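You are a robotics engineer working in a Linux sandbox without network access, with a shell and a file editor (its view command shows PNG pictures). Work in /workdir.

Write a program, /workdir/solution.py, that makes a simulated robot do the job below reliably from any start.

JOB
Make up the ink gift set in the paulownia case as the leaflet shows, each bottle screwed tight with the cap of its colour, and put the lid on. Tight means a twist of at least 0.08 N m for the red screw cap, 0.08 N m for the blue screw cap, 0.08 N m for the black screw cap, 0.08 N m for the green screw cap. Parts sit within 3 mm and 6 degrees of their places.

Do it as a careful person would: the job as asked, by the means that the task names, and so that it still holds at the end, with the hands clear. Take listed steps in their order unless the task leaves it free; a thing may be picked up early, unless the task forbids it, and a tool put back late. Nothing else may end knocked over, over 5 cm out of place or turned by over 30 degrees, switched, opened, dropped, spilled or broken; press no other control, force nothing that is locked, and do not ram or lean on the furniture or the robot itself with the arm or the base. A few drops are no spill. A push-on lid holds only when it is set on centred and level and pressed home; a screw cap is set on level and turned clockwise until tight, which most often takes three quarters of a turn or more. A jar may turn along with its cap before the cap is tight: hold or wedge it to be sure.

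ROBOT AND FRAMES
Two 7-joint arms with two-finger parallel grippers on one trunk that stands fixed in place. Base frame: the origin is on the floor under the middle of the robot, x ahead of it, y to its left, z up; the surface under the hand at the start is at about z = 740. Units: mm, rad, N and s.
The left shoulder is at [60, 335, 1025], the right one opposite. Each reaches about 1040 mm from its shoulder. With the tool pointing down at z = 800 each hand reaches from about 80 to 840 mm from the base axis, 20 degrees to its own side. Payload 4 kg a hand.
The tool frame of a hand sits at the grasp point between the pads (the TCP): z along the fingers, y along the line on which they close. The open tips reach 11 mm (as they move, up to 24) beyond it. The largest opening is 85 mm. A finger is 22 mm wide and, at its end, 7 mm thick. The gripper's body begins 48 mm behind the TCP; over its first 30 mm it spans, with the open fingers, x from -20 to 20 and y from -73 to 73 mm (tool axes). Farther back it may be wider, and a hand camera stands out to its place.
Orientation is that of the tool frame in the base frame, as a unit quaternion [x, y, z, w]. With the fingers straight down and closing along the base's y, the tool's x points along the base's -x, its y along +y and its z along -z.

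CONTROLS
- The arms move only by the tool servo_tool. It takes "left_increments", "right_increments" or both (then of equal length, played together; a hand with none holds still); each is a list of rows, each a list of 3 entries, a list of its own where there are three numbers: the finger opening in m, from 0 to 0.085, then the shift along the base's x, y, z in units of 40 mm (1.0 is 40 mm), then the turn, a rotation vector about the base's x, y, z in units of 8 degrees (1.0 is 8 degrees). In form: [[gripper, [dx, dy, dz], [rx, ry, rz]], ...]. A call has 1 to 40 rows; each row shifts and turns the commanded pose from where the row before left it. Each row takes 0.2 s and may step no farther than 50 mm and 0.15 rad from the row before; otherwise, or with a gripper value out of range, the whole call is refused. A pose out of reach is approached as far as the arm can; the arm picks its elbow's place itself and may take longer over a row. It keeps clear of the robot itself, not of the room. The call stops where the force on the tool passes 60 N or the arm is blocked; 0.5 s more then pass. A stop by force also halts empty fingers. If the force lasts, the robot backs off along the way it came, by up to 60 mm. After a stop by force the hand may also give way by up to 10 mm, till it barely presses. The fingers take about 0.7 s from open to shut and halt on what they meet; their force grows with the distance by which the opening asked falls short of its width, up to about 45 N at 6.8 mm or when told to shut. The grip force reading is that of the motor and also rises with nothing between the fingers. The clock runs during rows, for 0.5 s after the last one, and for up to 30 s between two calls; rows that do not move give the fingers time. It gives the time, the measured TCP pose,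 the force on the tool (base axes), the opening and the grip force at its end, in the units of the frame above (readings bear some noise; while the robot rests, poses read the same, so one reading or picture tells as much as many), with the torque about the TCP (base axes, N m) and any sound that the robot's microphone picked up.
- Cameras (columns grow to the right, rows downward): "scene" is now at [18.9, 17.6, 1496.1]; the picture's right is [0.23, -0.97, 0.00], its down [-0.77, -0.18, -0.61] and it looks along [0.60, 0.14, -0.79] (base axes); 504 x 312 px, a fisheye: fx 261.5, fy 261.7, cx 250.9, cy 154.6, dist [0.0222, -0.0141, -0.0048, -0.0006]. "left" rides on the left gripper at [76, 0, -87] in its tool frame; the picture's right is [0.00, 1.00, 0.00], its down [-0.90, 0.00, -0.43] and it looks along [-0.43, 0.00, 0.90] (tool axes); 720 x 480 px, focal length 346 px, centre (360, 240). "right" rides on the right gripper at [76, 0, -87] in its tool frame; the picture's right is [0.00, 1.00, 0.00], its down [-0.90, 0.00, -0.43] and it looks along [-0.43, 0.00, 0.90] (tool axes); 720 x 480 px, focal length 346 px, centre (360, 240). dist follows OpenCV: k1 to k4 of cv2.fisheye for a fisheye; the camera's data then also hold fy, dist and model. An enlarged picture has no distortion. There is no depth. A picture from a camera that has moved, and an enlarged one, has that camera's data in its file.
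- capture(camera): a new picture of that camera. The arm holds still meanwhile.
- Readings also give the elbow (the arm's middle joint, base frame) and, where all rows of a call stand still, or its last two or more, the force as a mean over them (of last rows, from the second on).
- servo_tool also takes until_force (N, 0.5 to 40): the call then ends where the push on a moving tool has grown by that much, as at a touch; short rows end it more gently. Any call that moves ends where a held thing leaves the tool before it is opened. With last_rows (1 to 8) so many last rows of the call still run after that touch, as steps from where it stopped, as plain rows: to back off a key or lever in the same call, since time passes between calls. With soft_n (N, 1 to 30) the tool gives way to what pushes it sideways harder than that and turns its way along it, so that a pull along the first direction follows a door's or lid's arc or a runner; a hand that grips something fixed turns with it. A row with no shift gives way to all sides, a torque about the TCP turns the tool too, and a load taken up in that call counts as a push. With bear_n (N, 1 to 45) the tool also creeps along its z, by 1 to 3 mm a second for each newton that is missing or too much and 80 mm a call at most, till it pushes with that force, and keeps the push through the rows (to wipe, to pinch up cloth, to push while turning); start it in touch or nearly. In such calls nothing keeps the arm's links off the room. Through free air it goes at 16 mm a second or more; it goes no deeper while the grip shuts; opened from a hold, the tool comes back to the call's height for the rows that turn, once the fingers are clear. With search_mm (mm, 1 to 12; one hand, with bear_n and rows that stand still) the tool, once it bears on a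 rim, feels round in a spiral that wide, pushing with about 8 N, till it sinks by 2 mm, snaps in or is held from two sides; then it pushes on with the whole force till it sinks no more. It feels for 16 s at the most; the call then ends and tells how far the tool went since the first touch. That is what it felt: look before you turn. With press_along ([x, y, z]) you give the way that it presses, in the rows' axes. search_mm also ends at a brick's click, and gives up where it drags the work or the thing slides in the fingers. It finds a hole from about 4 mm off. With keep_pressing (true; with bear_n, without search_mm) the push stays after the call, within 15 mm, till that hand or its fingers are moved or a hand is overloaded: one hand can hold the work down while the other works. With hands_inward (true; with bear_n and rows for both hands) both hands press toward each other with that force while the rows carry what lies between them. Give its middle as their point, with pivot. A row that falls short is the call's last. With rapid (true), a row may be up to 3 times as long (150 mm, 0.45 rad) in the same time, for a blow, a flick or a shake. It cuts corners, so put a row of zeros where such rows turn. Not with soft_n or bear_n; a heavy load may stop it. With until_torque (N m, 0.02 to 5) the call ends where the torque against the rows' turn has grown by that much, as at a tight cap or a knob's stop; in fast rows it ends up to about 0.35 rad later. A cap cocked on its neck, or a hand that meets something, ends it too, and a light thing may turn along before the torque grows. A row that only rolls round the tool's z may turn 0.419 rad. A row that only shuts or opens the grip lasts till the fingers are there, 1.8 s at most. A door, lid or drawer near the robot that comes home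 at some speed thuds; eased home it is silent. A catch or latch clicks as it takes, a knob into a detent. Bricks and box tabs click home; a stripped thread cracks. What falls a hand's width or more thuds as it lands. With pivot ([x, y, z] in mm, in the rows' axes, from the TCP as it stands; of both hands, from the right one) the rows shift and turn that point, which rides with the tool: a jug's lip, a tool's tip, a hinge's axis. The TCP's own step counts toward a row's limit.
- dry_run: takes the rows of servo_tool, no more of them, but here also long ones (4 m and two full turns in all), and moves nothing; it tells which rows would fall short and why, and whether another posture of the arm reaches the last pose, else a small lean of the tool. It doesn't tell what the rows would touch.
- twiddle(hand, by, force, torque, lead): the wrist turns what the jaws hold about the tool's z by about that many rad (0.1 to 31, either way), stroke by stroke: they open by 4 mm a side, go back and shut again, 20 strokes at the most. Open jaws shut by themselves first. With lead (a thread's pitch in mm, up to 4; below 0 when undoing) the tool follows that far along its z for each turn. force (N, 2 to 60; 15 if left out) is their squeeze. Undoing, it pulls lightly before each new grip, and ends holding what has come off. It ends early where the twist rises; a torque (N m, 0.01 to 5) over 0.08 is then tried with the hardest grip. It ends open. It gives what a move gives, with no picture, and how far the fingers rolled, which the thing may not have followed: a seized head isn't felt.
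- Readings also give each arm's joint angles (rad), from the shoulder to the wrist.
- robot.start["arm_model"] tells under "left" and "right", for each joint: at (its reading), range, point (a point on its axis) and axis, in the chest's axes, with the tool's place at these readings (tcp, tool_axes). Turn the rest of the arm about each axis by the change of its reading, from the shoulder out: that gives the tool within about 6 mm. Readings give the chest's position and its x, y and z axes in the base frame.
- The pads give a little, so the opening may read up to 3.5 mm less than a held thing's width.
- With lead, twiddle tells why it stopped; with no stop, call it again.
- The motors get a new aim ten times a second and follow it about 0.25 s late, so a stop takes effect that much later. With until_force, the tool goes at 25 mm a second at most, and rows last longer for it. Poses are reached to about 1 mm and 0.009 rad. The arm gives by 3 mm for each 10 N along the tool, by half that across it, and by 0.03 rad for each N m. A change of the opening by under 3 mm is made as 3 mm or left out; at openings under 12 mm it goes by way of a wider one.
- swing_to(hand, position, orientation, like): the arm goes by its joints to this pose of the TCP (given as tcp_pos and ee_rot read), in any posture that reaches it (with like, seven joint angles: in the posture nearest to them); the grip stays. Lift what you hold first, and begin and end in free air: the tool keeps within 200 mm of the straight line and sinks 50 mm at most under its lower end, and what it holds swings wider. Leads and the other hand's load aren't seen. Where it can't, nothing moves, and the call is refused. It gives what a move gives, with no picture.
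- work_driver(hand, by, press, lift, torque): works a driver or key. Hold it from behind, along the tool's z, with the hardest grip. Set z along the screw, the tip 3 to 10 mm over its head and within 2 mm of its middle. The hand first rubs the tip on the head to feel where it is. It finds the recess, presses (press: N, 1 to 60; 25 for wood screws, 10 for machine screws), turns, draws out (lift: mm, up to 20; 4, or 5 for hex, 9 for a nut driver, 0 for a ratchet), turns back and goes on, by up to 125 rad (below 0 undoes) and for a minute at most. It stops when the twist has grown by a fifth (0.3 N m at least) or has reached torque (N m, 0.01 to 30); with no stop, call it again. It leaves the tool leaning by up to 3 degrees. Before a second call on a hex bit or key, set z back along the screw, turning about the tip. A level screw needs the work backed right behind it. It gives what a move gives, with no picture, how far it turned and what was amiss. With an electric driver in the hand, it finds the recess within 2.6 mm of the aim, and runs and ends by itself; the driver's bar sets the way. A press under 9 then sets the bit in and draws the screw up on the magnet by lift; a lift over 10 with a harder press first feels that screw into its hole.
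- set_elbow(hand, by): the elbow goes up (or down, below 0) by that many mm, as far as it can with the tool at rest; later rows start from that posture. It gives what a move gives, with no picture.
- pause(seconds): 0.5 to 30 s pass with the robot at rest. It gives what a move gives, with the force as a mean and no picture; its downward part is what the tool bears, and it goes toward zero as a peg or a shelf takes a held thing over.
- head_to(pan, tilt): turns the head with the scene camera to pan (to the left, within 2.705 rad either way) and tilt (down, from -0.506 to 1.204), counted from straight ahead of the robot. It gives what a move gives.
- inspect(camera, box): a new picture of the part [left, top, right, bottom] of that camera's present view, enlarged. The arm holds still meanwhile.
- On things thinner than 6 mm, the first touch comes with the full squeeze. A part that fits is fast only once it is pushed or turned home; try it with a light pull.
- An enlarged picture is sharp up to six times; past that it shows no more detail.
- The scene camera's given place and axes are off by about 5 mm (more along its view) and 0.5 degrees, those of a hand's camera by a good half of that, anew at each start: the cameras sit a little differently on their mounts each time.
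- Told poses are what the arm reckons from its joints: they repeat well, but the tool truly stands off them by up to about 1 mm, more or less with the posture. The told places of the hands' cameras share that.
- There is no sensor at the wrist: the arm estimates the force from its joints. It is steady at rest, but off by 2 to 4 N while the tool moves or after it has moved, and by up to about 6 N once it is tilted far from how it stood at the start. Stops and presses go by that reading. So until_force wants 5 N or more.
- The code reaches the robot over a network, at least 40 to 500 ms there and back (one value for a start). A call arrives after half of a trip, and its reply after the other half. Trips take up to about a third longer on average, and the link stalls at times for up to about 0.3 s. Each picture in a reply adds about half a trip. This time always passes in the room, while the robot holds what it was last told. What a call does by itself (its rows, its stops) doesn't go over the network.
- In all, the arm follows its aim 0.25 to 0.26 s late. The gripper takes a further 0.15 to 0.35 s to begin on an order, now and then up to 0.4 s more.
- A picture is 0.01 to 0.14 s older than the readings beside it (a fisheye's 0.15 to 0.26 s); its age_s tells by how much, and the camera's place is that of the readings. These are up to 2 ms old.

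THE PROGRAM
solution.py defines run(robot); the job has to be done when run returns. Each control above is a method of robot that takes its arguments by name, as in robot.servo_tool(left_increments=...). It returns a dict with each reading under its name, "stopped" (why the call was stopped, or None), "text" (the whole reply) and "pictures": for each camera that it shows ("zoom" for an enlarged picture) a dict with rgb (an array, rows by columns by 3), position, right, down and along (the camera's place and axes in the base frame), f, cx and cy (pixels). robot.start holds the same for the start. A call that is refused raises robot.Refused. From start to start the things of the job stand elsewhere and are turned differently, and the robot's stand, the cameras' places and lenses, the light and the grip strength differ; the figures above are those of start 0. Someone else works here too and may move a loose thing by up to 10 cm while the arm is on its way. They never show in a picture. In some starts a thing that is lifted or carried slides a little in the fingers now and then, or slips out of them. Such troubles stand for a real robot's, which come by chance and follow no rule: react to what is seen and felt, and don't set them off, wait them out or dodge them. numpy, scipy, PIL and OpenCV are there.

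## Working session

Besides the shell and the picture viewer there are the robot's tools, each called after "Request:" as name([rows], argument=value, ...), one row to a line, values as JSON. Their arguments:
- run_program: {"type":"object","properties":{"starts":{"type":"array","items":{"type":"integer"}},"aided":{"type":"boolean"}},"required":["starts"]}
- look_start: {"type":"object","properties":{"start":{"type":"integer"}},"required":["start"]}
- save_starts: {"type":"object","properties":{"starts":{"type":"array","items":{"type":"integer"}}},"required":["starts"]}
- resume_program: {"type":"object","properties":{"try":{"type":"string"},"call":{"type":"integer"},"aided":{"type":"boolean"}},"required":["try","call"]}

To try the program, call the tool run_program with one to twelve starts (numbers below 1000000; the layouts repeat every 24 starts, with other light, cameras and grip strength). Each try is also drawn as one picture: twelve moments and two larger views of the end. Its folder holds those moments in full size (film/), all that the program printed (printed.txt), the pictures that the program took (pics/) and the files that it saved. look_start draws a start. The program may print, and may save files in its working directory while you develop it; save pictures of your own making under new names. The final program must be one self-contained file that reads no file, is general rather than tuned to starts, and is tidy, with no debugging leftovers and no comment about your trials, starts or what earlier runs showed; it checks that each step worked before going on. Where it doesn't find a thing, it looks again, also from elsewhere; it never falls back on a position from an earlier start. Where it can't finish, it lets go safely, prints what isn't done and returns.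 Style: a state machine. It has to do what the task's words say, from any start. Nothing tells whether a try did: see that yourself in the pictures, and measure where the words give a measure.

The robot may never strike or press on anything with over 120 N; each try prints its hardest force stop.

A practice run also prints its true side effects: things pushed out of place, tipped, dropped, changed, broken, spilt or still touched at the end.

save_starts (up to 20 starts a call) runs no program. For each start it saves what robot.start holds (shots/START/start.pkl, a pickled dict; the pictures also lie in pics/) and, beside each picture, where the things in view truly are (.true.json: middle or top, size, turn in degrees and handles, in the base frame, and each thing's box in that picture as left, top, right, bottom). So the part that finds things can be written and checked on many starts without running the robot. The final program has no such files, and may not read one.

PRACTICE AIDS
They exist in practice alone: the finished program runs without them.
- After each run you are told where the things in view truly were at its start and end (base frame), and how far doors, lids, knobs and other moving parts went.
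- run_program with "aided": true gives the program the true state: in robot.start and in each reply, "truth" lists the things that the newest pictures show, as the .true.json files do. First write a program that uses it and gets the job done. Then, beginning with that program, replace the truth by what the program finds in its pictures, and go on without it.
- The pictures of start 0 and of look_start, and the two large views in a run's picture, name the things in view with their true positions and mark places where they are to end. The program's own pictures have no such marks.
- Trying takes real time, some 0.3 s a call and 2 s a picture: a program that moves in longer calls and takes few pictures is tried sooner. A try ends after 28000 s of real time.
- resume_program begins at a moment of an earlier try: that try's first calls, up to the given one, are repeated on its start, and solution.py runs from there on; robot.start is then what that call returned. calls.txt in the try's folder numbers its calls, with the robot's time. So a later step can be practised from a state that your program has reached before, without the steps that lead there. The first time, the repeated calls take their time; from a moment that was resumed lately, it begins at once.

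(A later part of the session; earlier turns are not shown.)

```bash
cd /workdir && cat src/30* src/35* src/37*
```

```text
# ---------------------------------------------------------------- seeing edges

DIRECTIONS = 8
TRIALS = 60000


def slack(shift, degrees):
    """How far a pose may be off: along three axes and about them."""
    return np.r_[np.broadcast_to(shift, 3), np.broadcast_to(degrees, 3) * DEG]


def change(amounts):
    return frame(amounts[:3], amounts[3:])


class View:
    """A picture, the place of its camera, and what may stand in its way as (shape, pose)."""

    def __init__(self, picture, camera_error, hiders):
        axes = np.c_[picture["right"], picture["down"], picture["along"]]
        self.told = frame(picture["position"], rotvec_of(axes))
        self.pose = self.told @ camera_error
        self.focal, self.centre = picture["f"], np.array([picture["cx"], picture["cy"]]) - 0.5
        self.image = cv2.GaussianBlur(np.asarray(picture["rgb"], np.float32), (0, 0), 0.7)
        self.hiders = list(hiders)

    @property
    def eye(self):
        return self.pose[:3, 3]

    def project(self, points, camera=None):
        ahead = carry(inverse(self.pose if camera is None else camera), points)
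        return self.centre + self.focal * ahead[..., :2] / np.maximum(ahead[..., 2:], 1.0)

    def sample(self, pixels):
        return cv2.remap(self.image, pixels.astype(np.float32), None, cv2.INTER_CUBIC,
                         borderMode=cv2.BORDER_REPLICATE)

    def shows(self, points, others=(), margin=1.0):
        """Which points lie in the picture with nothing known in front of them."""
        pixels = self.project(points)
        shown = ((pixels > 4) & (pixels < np.array(self.image.shape[1::-1]) - 5)).all(1)
        for shape, pose in [*self.hiders, *others]:
            back = inverse(pose)
            shown[shown] = ~shape.hides(carry(back, points[shown]), carry(back, self.eye), margin)
        return shown

    def outline(self, shape, pose, others):
        """The shape's edge points in view, their pixels, and the directions across the edges."""
        points, tangents = shape.edges(carry(inverse(pose), self.eye))
        shown = self.shows(carry(pose, points), others)
        points, tangents = points[shown], tangents[shown]
        pixels = self.project(carry(pose, points))
        along = unit(self.project(carry(pose, points + 0.1 * tangents)) - pixels)
        return points, pixels, along[:, ::-1] * (1, -1)

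    def edge_maps(self):
        """For each direction, how clearly an edge runs across it at each pixel, from 0 to 1."""
        light = cv2.GaussianBlur(self.image.mean(2), (0, 0), 3) + 25
        slopes = [cv2.Sobel(self.image, cv2.CV_32F, *order, scale=1 / 8) for order in ((1, 0), (0, 1))]
        xx, xy, yy = (np.einsum("ijk,ijk->ij", a, b) / light ** 2
                      for a, b in itertools.combinations_with_replacement(slopes, 2))
        maps = []
        for angle in np.arange(DIRECTIONS) * 2 * np.pi / DIRECTIONS:
            across = (xx - yy) * float(np.cos(angle)) + 2 * xy * float(np.sin(angle))
            strength = np.sqrt(np.maximum(cv2.GaussianBlur(across, (0, 0), 1.0), 0))
            maps.append(strength / (strength + 0.08))
        return np.pad(np.stack(maps)[:, 1:-1, 1:-1], ((0, 0), (1, 1), (1, 1)))

    def edginess(self, pixels, normals):
        direction = np.rint(np.arctan2(normals[:, 1], normals[:, 0]) / np.pi * DIRECTIONS).astype(int)
        spots = np.clip(np.rint(pixels), 0, np.array(self.image.shape[1::-1]) - 1).astype(np.int32)
        return self.edge_maps[direction % DIRECTIONS, spots[..., 1], spots[..., 0]]


class Match:
    """The edges found in one view within `reach` pixels of those of a shape."""

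    def __init__(self, view, shape, pose, reach, others=()):
        self.view = view
        self.grain = max(1.0, 0.55 * view.focal / norm(pose[:3, 3] - view.eye))
        self.points, self.pixels, self.normals = view.outline(shape, pose, others)
        self.found = np.zeros(len(self.points), bool)
        if not len(self.points):
            return
        steps = spread(reach + 1, 0.5)
        lines = self.pixels[:, None] + steps[:, None] * self.normals[:, None]
        along = self.normals[:, None, ::-1] * (1, -1)
        profile = np.mean([view.sample(lines + side * along) for side in range(-2, 3)], 0)
        slope = norm(profile[:, 2:] - profile[:, :-2]) / (profile.mean((1, 2))[:, None] + 25)
        before, middle, after = slope[:, :-2], slope[:, 1:-1], slope[:, 2:]
        peak = (middle >= before) & (middle > after) & (middle > 0.035)
        merit = peak * np.sqrt(middle) * np.exp(-(steps[2:-2] / reach) ** 2)
        offset = steps[2:-2] + 0.25 * (after - before) / np.maximum(2 * middle - before - after, 1e-6)
        self.found = peak.any(1)
        offset = np.take_along_axis(offset, merit.argmax(1)[:, None], 1)
        self.pixels = self.pixels + self.found[:, None] * offset * self.normals

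    def errors(self, pose, camera=None):
        """How far the edges are off, in pixels or, where those are finer, in half millimetres."""
        off = self.view.project(carry(pose, self.points), camera) - self.pixels
        return (off * self.normals).sum(1)[self.found] / self.grain


def settle(errors, guess):
    """Least squares that discounts outliers. Each unknown is expected within -1 and 1."""
    same = np.eye(len(guess))
    for _ in range(3):
        error = errors(guess)
        slope = np.stack([errors(guess + step) - error for step in 1e-3 * same]) / 1e-3
        weighed = slope / (1 + (error / 0.6) ** 2)
        guess = guess - np.linalg.solve(weighed @ slope.T + 4 * same, weighed @ error + 4 * guess)
    return guess


def rough_fits(shape, placed, views, others):
    """Tries poses all over the slack; yields the best few that differ, as shares of the slack."""
    outlines = [view.outline(shape, placed(np.zeros(6)), others) for view in views]
    drifts = [np.stack([view.project(carry(placed(step), points))
                        - view.project(carry(placed(-step), points)) for step in np.eye(6) / 2])
              for view, (points, _, _) in zip(views, outlines)]
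    drift = np.concatenate(drifts, 1).reshape(6, -1)
    squares, ways = np.linalg.eigh(2 * drift @ drift.T / max(drift.shape[1], 1))
    sweeps, spans = np.sqrt(np.abs(squares)), np.abs(ways).sum(0)
    step = 1.5
    while np.prod(2 * (sweeps * spans // step) + 1) > TRIALS:
        step *= 1.05
    spots = grid(*[np.arange(-count, count + 1) for count in sweeps * spans // step]) * step
    trials = spots / np.maximum(sweeps, 1e-9) @ ways.T
    spots, trials = (values[np.abs(trials).max(1) < 1.05] for values in (spots, trials))
    merit = sum(view.edginess(pixels[::2] + np.tensordot(trials, drift[:, ::2], 1), normals[::2]).sum(1)
                for view, (_, pixels, normals), drift in zip(views, outlines, drifts))
    merit = (merit + 1e-6) * (1 - 0.03 * norm(trials) ** 2)
    worthwhile = 0.8 * merit.max()
    for _ in range(5):
        best = merit.argmax()
        if merit[best] > worthwhile:
            yield trials[best]
        merit[norm(spots - spots[best]) < max(4, 1.8 * step)] = 0


def fit(shape, pose, views, play, pivot=None, others=()):
    """Lays the shape's edges on those in the views, moving it within `play` in the pivot's axes.

    Gives the pose and the share of its edges in view that the pictures bear out.
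    """
    pivot = pose if pivot is None else pivot
    offset = inverse(pivot) @ pose

    def placed(shares):
        return pivot @ change(shares * play) @ offset

    def errors(shares):
        moved = placed(shares)
        return np.concatenate([match.errors(moved) for match in matches])

    results = []
    for shares in rough_fits(shape, placed, views, others):
        for reach in (4, 3, 2, 2):
            matches = [Match(view, shape, placed(shares), reach, others) for view in views]
            shares = settle(errors, shares)
        expected = max(sum(len(match.points) for match in matches), 12)
        results.append((placed(shares), np.exp(-errors(shares) ** 4).sum() / expected))
    return max(results, key=lambda result: result[1])


def register(view, shape, pose, others):
    """Corrects the place of a view's camera by a thing whose pose is known."""
    seen, share = fit(shape, pose, [view], slack((3, 3, 1.5), 0.15), others=others)
    trace("note", "register", inverse(pose) @ seen, float(share))
    view.pose = pose @ inverse(seen) @ view.pose


def calibrate(views, case):
    """Finds how a camera sits on its mount, and the case, from views of it from several sides."""
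    shape, mount, stand = CASE.shape, slack(7, 0.7), slack((30, 30, 0.1), (0.01, 0.01, 4))
    fits = [fit(shape, case, [view], slack((20, 20, 8), (0.5, 0.5, 2))) for view in views]
    matches = [Match(view, shape, pose, 2) for view, (pose, _) in zip(views, fits)]

    def errors(shares):
        error, moved = change(shares[:6] * mount), case @ change(shares[6:] * stand)
        return np.concatenate([match.errors(moved, match.view.told @ error) for match in matches])

    best = np.zeros(12)
    for leniency in (10, 3, 1):
        best = settle(lambda shares: errors(shares) / leniency, best)
    share = (np.abs(errors(best)) < 1).sum() / max(sum(len(match.points) for match in matches), 100)
    return change(best[:6] * mount), case @ change(best[6:] * stand), share


# ---------------------------------------------------------------- seeing colours
# A tone is red over green, blue over green and brightness: logarithms, counted from the table's.

COLOURS = {  # typical tone, its scatter
    "table": ((0.0, 0.0, -0.05), (0.06, 0.06, 0.3)),
    "black": ((0.1, -0.14, -0.75), (0.08, 0.08, 0.4)),
    "white": ((0.11, -0.15, 0.4), (0.06, 0.06, 0.35)),
    "red": ((1.1, -0.17, -0.05), (0.35, 0.09, 0.45)),
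    "green": ((-0.4, -0.62, -0.2), (0.25, 0.2, 0.45)),
    "blue": ((-0.15, 0.42, -0.15), (0.25, 0.17, 0.45)),
    "wine": ((0.95, 0.09, -0.65), (0.25, 0.09, 0.35)),
    "pale wood": ((0.23, -0.32, 0.55), (0.07, 0.08, 0.4)),
    "brown wood": ((0.48, -0.47, 0.0), (0.13, 0.11, 0.55)),
}
TABLE_X, TABLE_Y = (200.0, 980.0), (-700.0, 720.0)


def disc(radius):
    return cv2.getStructuringElement(cv2.MORPH_ELLIPSE, (2 * radius + 1,) * 2)


def tones(colours):
    logs = np.log(np.maximum(colours, 0) + 8)
    return np.stack([logs[..., 0] - logs[..., 1], logs[..., 2] - logs[..., 1], logs.mean(-1)], -1)


def table_tone(view):
    """The table is the bluest of what fills much of the picture."""
    points = grid(np.arange(*TABLE_X, 12), np.arange(*TABLE_Y, 12), [TABLE])
    pixels = np.vstack([view.project(points[view.shows(points)]), view.centre])
    tone = tones(view.sample(pixels[None])[0])
    blueness = tone[:, 1] - tone[:, 0]
    return np.median(tone[blueness > np.percentile(blueness, 85) - 0.2], 0)


def likeness(view, pixels):
    """For each colour, how surely the pixels are of it."""
    tone = tones(view.sample(pixels)) - table_tone(view)
    odds = {name: (1 + (((tone - typical) / scatter) ** 2).sum(-1) / 6) ** -5
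            for name, (typical, scatter) in COLOURS.items()}
    total = sum(odds.values()) + 1e-3
    return {name: (odd / total).astype(np.float32) for name, odd in odds.items()}


class TableMap:
    """The colours of one view, laid out on the table as seen from above."""

    STEP = 2.5

    def __init__(self, view):
        self.view = view
        axes = np.arange(*TABLE_X, self.STEP), np.arange(*TABLE_Y, self.STEP)
        points = grid(*axes, [TABLE])
        self.points = points.reshape(*map(len, axes), 3)
        self.shown = view.shows(points).reshape(self.points.shape[:2])
        self.colours = {name: layer * self.shown
                        for name, layer in likeness(view, view.project(self.points)).items()}

    def stencils(self, hull, place, yaws):
        """For each yaw, weights for the inside of a thing's outline and for a band around it."""
        eye = self.view.eye - place
        hulls = np.stack([carry(upright(0, 0, 0, yaw), hull) for yaw in yaws])
        outlines = (eye + (hulls - eye) * eye[2] / (eye[2] - hulls[..., 2:]))[..., 1::-1] / self.STEP
        half = int(np.abs(outlines).max()) + 5
        stencils = []
        for outline in outlines:
            inside = np.zeros((2 * half + 1,) * 2, np.uint8)
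            cv2.fillConvexPoly(inside, cv2.convexHull(np.rint(outline + half).astype(np.int32)), 1)
            near, far = (cv2.dilate(inside, disc(radius)) for radius in (1, 4))
            stencils.append([np.float32(mask / mask.sum()) for mask in (inside, far - near)])
        return stencils, half

    def search(self, hull, colours, yaws, known):
        """Where patches of the colours, other than the known ones, have the outline of the hull.

        Gives (merit, pose), the best first.
        """
        own = sum(self.colours[colour] for colour in colours)
        patchy = own > 0.1
        own[patchy] *= self.view.shows(self.points[patchy], known, margin=3)
        layers = own, (self.colours["table"] + 1 - own) / 2
        patches = cv2.morphologyEx(np.uint8(own > 0.4), cv2.MORPH_CLOSE, disc(2))
        _, _, boxes, middles = cv2.connectedComponentsWithStats(patches)
        least = 0.3 * cv2.contourArea(cv2.convexHull(np.float32(hull[:, :2] / self.STEP)))
        finds = []
        for (column, row, width, height, area), middle in zip(boxes[1:], middles[1:].astype(int)):
            if area < least:
                continue
            stencils, half = self.stencils(hull, self.points[middle[1], middle[0]], yaws)
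            window = np.s_[row:row + height + 2 * half, column:column + width + 2 * half]
            inside, around = (np.pad(layer, half)[window] for layer in layers)
            merits = np.stack([cv2.matchTemplate(inside, inner, cv2.TM_CCORR)
                               * cv2.matchTemplate(around, outer, cv2.TM_CCORR) for inner, outer in stencils])
            places = self.points[row:row + height, column:column + width]
            for _ in range(2):
                turn, down, right = best = np.unravel_index(merits.argmax(), merits.shape)
                finds.append((merits[best], upright(*places[down, right], yaws[turn])))
                merits[:, norm(places - places[down, right]) < np.ptp(hull[:, 1])] = 0
        return sorted((find for find in finds if find[0] > 0.15), key=lambda find: -find[0])


def glint_fit(view, pose, play):
    """Lays the glass pen's pattern of glints on the picture. Gives the pose and how well it fits."""
    step = 0.5
    along, across = np.meshgrid(spread(90, step), spread(8, step))
    radius = np.interp(along, (-79, -77, 20, 21, 52, 53, 62, 80), (-1, 2, 4, -1, -1, 3.5, 4, -0.1))
    glinting = np.abs(across) <= radius
    pattern = np.float32(glinting / glinting.sum() - ~glinting / (~glinting).sum())
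    shifts = spread(round(play[0]), step), spread(round(play[1]), step)
    strip = np.meshgrid(spread(90 + shifts[0][-1], step), spread(8 + shifts[1][-1], step), [PEN_AXIS])
    results = []
    for yaw in spread(play[5], 0.6 * DEG):
        trial = pose @ upright(0, 0, 0, yaw)
        points = carry(trial, np.concatenate(strip, -1))
        light = tones(view.sample(view.project(points)))[..., 2]
        glints = np.clip(cv2.morphologyEx(light, cv2.MORPH_TOPHAT, np.ones((1, 9))) / 0.15, 0, 1) ** 2
        shown = view.shows(points.reshape(-1, 3)).reshape(light.shape)
        merits = cv2.matchTemplate(np.float32(np.where(shown, glints - 0.12, 0)), pattern, cv2.TM_CCORR)
        _, merit, _, (x, y) = cv2.minMaxLoc(merits)
        results.append((trial @ frame((shifts[0][x], shifts[1][y], 0)), merit))
    return max(results, key=lambda result: result[1])


# ---------------------------------------------------------------- telling front from back

def groove_evidence(view, pose):
    """Above zero where the long divider's front shows its grooves."""
    edginess = []
    for aside in (0, 12):
        lines = Shape()
        for groove in GROOVES:
            lines.posts(both(2.8, groove + aside), [-2.5], (2, 28), 8)
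        _, pixels, normals = view.outline(lines, pose, ())
        edginess.append(view.edginess(pixels, normals).sum() / max(len(pixels), 1))
    return edginess[0] - edginess[1] - 0.1


def label_evidence(view, pose):
    """Above zero where the bottle's front shows its label."""
    points = carry(pose, grid(spread(13, 1), [-21.6], np.arange(10, 25)))
    colours = likeness(view, view.project(points)[None])
    shown = view.shows(points)
    return (colours["white"] + colours["pale wood"])[0, shown].sum() / max(shown.sum(), 40) - 0.18


def brand_evidence(view, pose):
    """Above zero where the lid's brand mark is on its right, so that it reads from the front."""
    busy = []
    for middle in (85, -85):
        points = carry(pose, np.concatenate(np.meshgrid(middle + spread(32, 1), spread(36, 1), [38]), -1))
        light = tones(view.sample(view.project(points)))[..., 2]
        strokes = cv2.morphologyEx(light, cv2.MORPH_BLACKHAT, np.ones((1, 7)))
        busy.append(strokes.ravel()[view.shows(points.reshape(-1, 3))].sum())
    return (busy[0] - busy[1]) / (sum(busy) + 1e-6)


def front_evidence(view, kind, pose):
    """Above zero where the thing's front faces the camera, or where it has no front."""
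    test = {LONG_DIVIDER: groove_evidence, BOTTLE: label_evidence}.get(kind)
    return test(view, pose) if test else 1.0
```

```bash
cd /workdir && cat src/40* src/50* src/60*
```

```text
# ---------------------------------------------------------------- the scene

def level_slack(shift, degrees):
    """The slack of a thing that stands on its foot."""
    return slack((shift, shift, 0.8), (0.1, 0.1, degrees))


HALF_TURN = upright(0, 0, 0, np.pi)


class Scene:
    """What is known of the things on the table."""

    def __init__(self):
        self.case = Thing("case", CASE, ("pale wood", "white"))
        self.rack = Thing("divider rack", RACK, ("brown wood",))
        self.rest = Thing("pen rest", REST, ("brown wood",))
        self.leaflet = Thing("leaflet", LEAFLET, ("pale wood", "white"))
        self.parts = parts_in_order()
        self.things = [self.case, self.rack, self.rest, self.leaflet, *self.parts]

    def others(self, *left_out):
        return [thing for thing in self.things if thing.pose is not None and thing not in left_out]

    def solids(self, *left_out):
        return [(thing.shape, thing.pose) for thing in self.others(*left_out)]

    def of_kind(self, *kinds):
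        return [thing for kind in kinds for thing in self.things if thing.kind is kind]

    def move_case(self, pose):
        """Notes where the case now stands, with all that is packed in it."""
        self.case.pose = upright(*pose[:2, 3], TABLE, yaw_of(pose))
        for part in self.packed():
            part.pose = None if part.kind is SHORT_DIVIDER else self.case.pose @ part.place

    def packed(self):
        return [part for part in self.parts if part.packed]

    def pack(self, part):
        part.packed = True
        self.case.kind = Kind(case_shape(sum(short.packed for short in self.of_kind(SHORT_DIVIDER))))
        self.move_case(self.case.pose)

    def candidates(self, thing, maps):
        """Places where the colours and the outline suggest the thing, as (view, merit, pose)."""
        known = [(other.shape, other.pose) for other in self.others(thing)
                 if set(other.colours) & set(thing.colours)]
        return [(table_map.view, merit, pose) for table_map in maps for merit, pose
                in table_map.search(thing.shape.hull(), thing.colours, thing.kind.yaws(), known)[:3]]

    def locate(self, thing, maps):
        """Looks for a thing that stands on the table. Notes where, and tells whether it is there."""
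        play = level_slack(9, 3 * thing.kind.sides)
        finds = []
        for view, merit, rough in self.candidates(thing, maps):
            for yaw in np.arange(0, 90, 22.5 if thing.kind is BOTTLE else 90) * DEG:
                pose, share = fit(thing.shape, rough @ upright(0, 0, 0, yaw), [view], play,
                                  others=self.solids(thing))
                finds.append((merit * share ** 3, merit, share, pose))
        trace("locate", thing, sorted(finds, key=lambda find: -find[0]))
        finds = [find for find in finds if find[1] > 0.2 and find[2] > 0.48]
        if finds:
            thing.pose = max(finds, key=lambda find: find[0])[3]
        return bool(finds)

    def refine(self, thing, view, play, guess=None):
        """Measures a thing anew near where it is expected. Tells whether it is there."""
        guess = thing.pose if guess is None else guess
        pose, share = fit(thing.shape, guess, [view], play, others=self.solids(thing))
        trace("refine", thing, view, guess, pose, share, self.solids(thing))
        if share > 0.6:
            thing.pose = pose
        return share > 0.6

    def survey(self, maps):
        """Finds what stands on the table, the large things first. Gives those that it found."""
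        found = [thing for thing in self.of_kind(LID, RACK, BED, REST)
                 if not thing.packed and self.locate(thing, maps)]
        if self.rack in found:
            found += self.fill_rack([table_map.view for table_map in maps])
        self.find_leaflet(maps)
        return found + [thing for thing in self.of_kind(BOTTLE, CUP, CAP)
                        if not thing.packed and self.locate(thing, maps)]

    def find_leaflet(self, maps):
        """It stands behind the case; elsewhere the floor along the table's edges looks like its foot."""
        finds = [find for find in self.candidates(self.leaflet, maps)
                 if norm(find[2][:3, 3] - self.case.position - (350, 0, 0)) < 400]
        if finds:
            pose = max(finds, key=lambda find: find[1])[2]
            self.leaflet.pose = pose if pose[0, 1] > 0 else pose @ HALF_TURN

    def orient(self, thing, view):
        """Settles which way round a nearly symmetric thing stands."""
        others, fits = self.solids(thing), []
        for turn in (np.eye(4), HALF_TURN):
            pose, share = fit(thing.shape, thing.pose @ turn, [view], level_slack(1.5, 1), others=others)
            fits.append((pose, (share - 0.5) * len(view.outline(thing.shape, pose, others)[0])))
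        trace("orient", thing, fits)
        thing.pose = max(fits, key=lambda result: result[1])[0]

    def fill_rack(self, views):
        """Notes the dividers that stand in the slots of the rack, and gives them."""
        slots = [frame((0, 30, 8)), *(upright(x, -14, 8, 90 * DEG) for x in (-90, -30, 30, 90))]
        waiting = [(part, slot) for part, slot in zip(self.of_kind(*DIVIDERS), slots) if not part.packed]

        def share(part, pose):
            return fit(part.shape, pose, views, level_slack(3, 1), others=[(RACK.shape, self.rack.pose)])[1]

        self.rack.pose = max((self.rack.pose, self.rack.pose @ HALF_TURN),
                             key=lambda rack: sum(share(part, rack @ slot) for part, slot in waiting))
        for part, slot in waiting:
            part.pose = self.rack.pose @ slot
        trace("note", "slots", *[float(share(part, part.pose)) for part, _ in waiting])
        return [part for part, _ in waiting]


# ---------------------------------------------------------------- the arms

DOWN = frame(rotvec=(0, np.pi, 0))
WRIST = np.array([0.0, 0.0, -309.4])
REACH = 722.0
ELBOW_PLAY = 16 * DEG
PARK = np.array([300.0, 480.0, 1050.0])
ROW_SHIFT, ROW_TURN, CALL_ROWS = 44.0, 0.14, 40


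def pointing_down(position, yaw):
    """A tool pose with the fingers down; at yaw 0 the camera is on the robot's side."""
    return upright(*position, yaw) @ DOWN


def heading(tool):
    return yaw_of(tool @ DOWN)


def lean_of(tool):
    """The rotation vector that leans the tool out of the vertical."""
    return rotvec_of(tool @ inverse(pointing_down((0, 0, 0), heading(tool))))


def between(start, end, share):
    pose = frame(rotvec=share * rotvec_of(end @ inverse(start))) @ start
    pose[:3, 3] = start[:3, 3] + share * (end[:3, 3] - start[:3, 3])
    return pose


def paced(poses, pace, turn=ROW_TURN):
    """One pose for each row along a path, starting and ending gently."""
    costs = [max(norm(b[:3, 3] - a[:3, 3]) / pace, norm(rotvec_of(b @ inverse(a))) / turn, 1e-6)
             for a, b in zip(poses, poses[1:])]
    marks = np.r_[0, np.cumsum(costs)]
    ease = 0.35 if pace > 12 else 1.0
    for count in itertools.count(1):
        rank = np.minimum(np.arange(count), np.arange(count)[::-1])
        steps = np.minimum(1.0, ease * (rank + 1))
        if steps.sum() >= marks[-1]:
            break
    spots = np.interp(np.cumsum(steps) / steps.sum() * marks[-1], marks, np.arange(len(poses)))
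    legs = np.minimum(spots.astype(int), len(poses) - 2)
    return [between(poses[leg], poses[leg + 1], spot - leg) for leg, spot in zip(legs, spots)]


class Slip(Exception):
    """What the hand held has left the fingers."""


class Blocked(Exception):
    """A move through what should be free air was stopped."""


class CaseMoved(Exception):
    """The case isn't where it was."""


class Hand:
    """One arm with its gripper and camera."""

    def __init__(self, robot, name):
        self.robot, self.name = robot, name
        self.side = 1 if name == "left" else -1
        self.shoulder = np.array([60.0, 335.0 * self.side, 1025.0])
        self.camera_error = np.eye(4)
        self.read(robot.start)
        self.aim, self.grip = self.pose.copy(), 85.0
        self.loaded = self.parked = False
        self.other = None

    def read(self, reply):
        turn = Rotation.from_quat(reply[self.name + "_ee_rot"]).as_rotvec()
        self.pose = frame(reply[self.name + "_tcp_pos"], turn)
        self.force = np.array(reply[self.name + "_ft_force"])
        self.torque = np.array(reply[self.name + "_wrist_torque"])
        self.opening = reply[self.name + "_opening"]
        self.last_joint = reply[self.name + "_joint angles"][6]
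        self.elbow = np.array(reply[self.name + "_elbow"])

    def solids(self):
        """The hand, the forearm and the upper arm as (shape, pose)."""
        solids = [(hand_shape(self.opening), self.pose)]
        for end in (carry(self.pose, WRIST), self.shoulder):
            turn = Rotation.align_vectors([end - self.elbow], [UP])[0].as_rotvec()
            solids.append((Shape().cylinder(65, (-60, norm(end - self.elbow) + 50)), frame(self.elbow, turn)))
        return solids

    def overreach(self, tool):
        """By how much the wrist would lie beyond the stretched arm."""
        return norm(carry(tool, WRIST) - self.shoulder) - REACH

    def inward(self, point):
        return unit((self.shoulder - point) * (1, 1, 0))

    def pulled_in(self, tool):
        """The pose, moved toward the shoulder as far as the reach demands."""
        for _ in range(4):
            tool = shifted(tool, self.inward(carry(tool, WRIST)) * max(0.0, self.overreach(tool)))
        return tool

    def bearing(self, tool):
        away = -self.inward(carry(tool, WRIST))
        return np.arctan2(away[1], away[0])

    def winding(self, tool):
        """How far the last joint is wound from its outer stop, from 0 to a full turn."""
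        return (self.side * (heading(tool) - self.bearing(tool)) + 8 * DEG) % (2 * np.pi)

    def unwound_heading(self, tool):
        return self.bearing(tool) + self.side * (self.winding(tool) - 8 * DEG)

    def room_clockwise(self):
        """How far the hand can still turn clockwise, as seen from above."""
        return self.present_heading() - self.wound_back(self.aim) + 350 * DEG

    def wound_back(self, tool):
        """The heading from which the hand can turn clockwise the farthest."""
        return self.bearing(tool) + (170 + self.side * 172) * DEG

    def present_heading(self):
        """The heading of the aim, counted on from the side that the wrist is really wound to."""
        expected = self.bearing(self.aim) + self.side * (2.75 - self.last_joint) / 0.9
        return expected + wrap(heading(self.aim) - expected)

    def play(self, poses, **options):
        """Runs through the poses, a row for each. Tells whether all rows were run."""
        for first in range(0, len(poses), CALL_ROWS):
            rows = []
            for pose in poses[first:first + CALL_ROWS]:
                shift = np.round(pose[:3, 3] - self.aim[:3, 3], 1)
                turn = rotvec_of(pose @ inverse(self.aim))
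                rows.append([self.grip / 1000, (shift / 40).tolist(), (turn / (8 * DEG)).tolist()])
                self.aim = frame(self.aim[:3, 3] + shift, rotvec_of(pose))
            reply = self.robot.servo_tool(**{self.name + "_increments": rows}, **options)
            trace("play", self, len(rows), options, reply)
            stopped = reply["stopped"] or "stopped in row" in reply["text"]
            for hand in (self, self.other):
                hand.read(reply)
                if stopped:
                    hand.aim = hand.pose.copy()
            if self.loaded and ("left the tool" in reply["text"] or self.opening < self.grip + 1.2):
                self.loaded = False
                raise Slip
            if stopped:
                return False
        return True

    def move(self, *poses, pace=ROW_SHIFT, rest=0, **options):
        path = paced([self.aim, *poses], pace)
        return self.play(path + path[-1:] * rest, **options)

    def move_exactly(self, goal, pace=12):
        """Moves through free air and corrects what is left of the error."""
        self.move(goal, pace=pace, rest=2)
        for _ in range(2):
            shift, turn = self.pose[:3, 3] - goal[:3, 3], rotvec_of(self.pose @ inverse(goal))
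            shift, turn = shift * (np.abs(shift) > 0.7), turn * (np.abs(turn) > 0.35 * DEG)
            if shift.any() or turn.any():
                self.aim = shifted(turned(goal, turn, goal[:3, 3]), shift)
                self.move(goal, pace=pace, rest=2)

    def make_up_error(self):
        """Lets the next move make up for how far the tool is sideways off its aim."""
        self.aim = shifted(self.pose, (self.aim[2, 3] - self.pose[2, 3]) * UP)

    def look(self, box=None):
        """A picture from the hand's camera; with a box, an enlarged one."""
        if box is None:
            picture = self.robot.capture(camera=self.name)["pictures"][self.name]
        else:
            picture = self.robot.inspect(camera=self.name, box=box)["pictures"]["zoom"]
        return View(picture, self.camera_error, [(gripper_shape(self.opening), self.pose)])

    def close_on(self, width):
        """Shuts the fingers. Tells whether they hold a thing of that width."""
        self.grip = max(0.0, width - 7)
        self.play([self.aim])
        self.loaded = -3.5 < self.opening - width < 2.5
        return self.loaded

    def open_to(self, opening):
        self.grip, self.loaded = opening, False
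        self.play([self.aim])

    def route(self, goal, height, detour=0.0):
        """Up to the height, across with the wrist kept within its range, and down to the goal.

        With a detour, the hand crosses and turns that much nearer to the robot.
        """
        yaws = self.present_heading(), self.unwound_heading(goal)
        ends = [np.r_[pose[:2, 3], max(height, pose[2, 3])] for pose in (self.aim, goal)]
        leans = lean_of(self.aim), lean_of(goal)
        poses = []
        for share in np.linspace(0, 1, 25):
            place, yaw, lean = (a + share * (b - a) for a, b in (ends, yaws, leans))
            poses.append(turned(pointing_down(place, yaw), lean, place))
        poses = [poses[0], *(shifted(pose, (-detour, 0, 0)) for pose in poses), poses[-1]]
        return [self.pulled_in(pose) for pose in poses] + [goal]

    def follow(self, route):
        """Runs a route in legs, since the elbow wanders sideways as the wrist turns."""
        self.parked = False
        turn = np.ptp(np.unwrap([heading(pose) for pose in route]))
        for leg in np.array_split(route, 1 + int(turn / (110 * DEG))):
            if not self.move(*leg, rest=1):
                raise Blocked
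            self.raise_elbow()

    def raise_elbow(self):
        """Brings the elbow back on top, where it is clear of the walls and of the head's view."""
        axis = unit(carry(self.pose, WRIST) - self.shoulder)
        bend = np.cross(axis, np.cross(self.elbow - self.shoulder, axis))
        top = norm(bend) * norm(axis[:2])
        if bend[2] < top * np.cos(ELBOW_PLAY):
            trace("elbow", self)
            self.read(self.robot.set_elbow(hand=self.name, by=float(top - bend[2] + 15)))
            trace("elbow", self)
            self.aim = self.pose.copy()

    def park(self):
        if not self.parked:
            goal = pointing_down(PARK * (1, self.side, 1), self.side * 45 * DEG)
            self.follow(self.route(goal, TABLE + 150))
            self.parked = True


class Head:
    """The head with the scene camera."""

    EYE = np.array([20.0, 0.0, 1495.0])
    FOCAL, CENTRE = 261.0, np.array([252, 156])

    def __init__(self, robot, hands):
        self.robot, self.hands = robot, hands
        self.camera_error = np.eye(4)

    def look(self, point, span):
        """An enlarged picture that is about `span` wide at the point."""
        away = point - self.EYE
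        self.robot.head_to(pan=float(np.arctan2(away[1], away[0])),
                           tilt=float(min(np.arctan2(-away[2], norm(away[:2])), 1.2)))
        half = int(np.clip(self.FOCAL * np.arctan(span / 2 / norm(away)), 42, 150))
        box = np.r_[self.CENTRE - half, self.CENTRE + half].tolist()
        picture = self.robot.inspect(camera="scene", box=box)["pictures"]["zoom"]
        return View(picture, self.camera_error, [solid for hand in self.hands for solid in hand.solids()])


# ---------------------------------------------------------------- planning

CARRY_HEIGHT = TABLE + 75
PINCH = 6.0
FINGER_ROOM = 16.0
LEANS = sorted(grid(spread(24, 3), spread(14, 1)) * DEG, key=lambda lean: norm(lean * (1, 4)))


@dataclasses.dataclass
class Grasp:
    hand: Hand
    tool: np.ndarray   # the tool as the fingers close
    hold: np.ndarray   # the thing in the tool frame once it is lifted
    direct: bool       # whether the thing can go into the case without a new grip


def clearance(shape, pose, things):
    """The gap between a shape and the nearest of the things."""
    points = np.vstack([carry(thing.pose, np.vstack([thing.shape.points, thing.shape.hull()]))
                        for thing in things] + [np.zeros((0, 3))])
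    return shape.distance(carry(inverse(pose), points)).min(initial=100)


def leaned_into_reach(hand, tool, about):
    """The pose, leaned about a point toward the shoulder until the arm reaches it."""
    axis = np.cross(UP, hand.inward(about))
    for degrees in range(0, 42, 2):
        pose = turned(tool, axis * degrees * DEG, about)
        if hand.overreach(pose) <= 0:
            break
    return hand.pulled_in(pose)


def viewpoint(hand, point, yaw, height=175.0):
    """A tool pose from which the camera sees the point clear of the fingers."""
    tool = pointing_down((*point[:2], TABLE + height), yaw) @ frame((20, 0, 0))
    return leaned_into_reach(hand, tool, point)


def grasp_at(hand, thing, spot, yaw, case):
    """The grasp with the least lean that the hand reaches, if any."""
    kind = thing.kind
    back = frame((0, 0, PINCH - finger_reach(kind.width)))
    for pitch, roll in LEANS:
        pinch = pointing_down((spot, 0, kind.tips + PINCH + 11 * (abs(pitch) + abs(roll))), yaw)
        pitched = frame(rotvec=(0, pitch, 0)) @ back
        tool = thing.pose @ pinch @ frame(rotvec=(roll, 0, 0)) @ pitched
        short_by = hand.overreach(shifted(tool, 20 * UP))
        if short_by <= 0:
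            above = shifted(case @ thing.place, (kind.entry + 8) * UP) @ pinch @ pitched
            direct = hand.overreach(above) <= 0 and (kind.width < 15 or not (pitch or roll))
            return Grasp(hand, tool, inverse(pinch @ pitched), direct)
        if short_by > 130 and not (pitch or roll):
            break
    return None


def plan_grasp(scene, hands, thing):
    """The grasp that keeps clear of the neighbours, leans least and needs no second grip."""
    kind = thing.kind
    neighbours = scene.others(thing, *{PEN: [scene.rest]}.get(kind, []),
                              *([scene.rack] if kind.width < 6 else []))
    shape = hand_shape(kind.width + FINGER_ROOM)

    def cost(grasp):
        roll, pitch, _ = lean_of(grasp.tool) @ grasp.tool[:3, :3] / DEG
        facing = grasp.tool if kind.sides != 2 else HALF_TURN @ grasp.tool
        return (max(0.0, 12 - clearance(shape, grasp.tool, neighbours)) ** 2 / 8
                + abs(pitch) / 4 + abs(roll) + (0 if grasp.direct else 30 if kind.width < 10 else 4)
                + grasp.hand.overreach(grasp.tool) / 100
                + abs(wrap(heading(facing) - grasp.hand.bearing(grasp.tool) - grasp.hand.side * 0.6)) / 10)

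    yaws = np.arange(0, 360, 180 if kind.sides == 2 else 15) * DEG
    grasps = [grasp_at(hand, thing, spot, yaw, scene.case.pose)
              for hand, spot, yaw in itertools.product(hands, kind.spots, yaws)]
    return min(filter(None, grasps), key=cost, default=None)


def free_spot(scene, thing):
    """A pose on the bare table, within easy reach of both hands, to set a thing down."""
    poses = [upright(x, y, TABLE, yaw_of(thing.pose)) for x, y in grid(range(290, 480, 20), spread(200, 20))]
    return max(poses, key=lambda pose: min(clearance(thing.shape, pose, scene.others(thing)), 50)
               - norm(pose[:2, 3] - (430, 0)) / 20)
```

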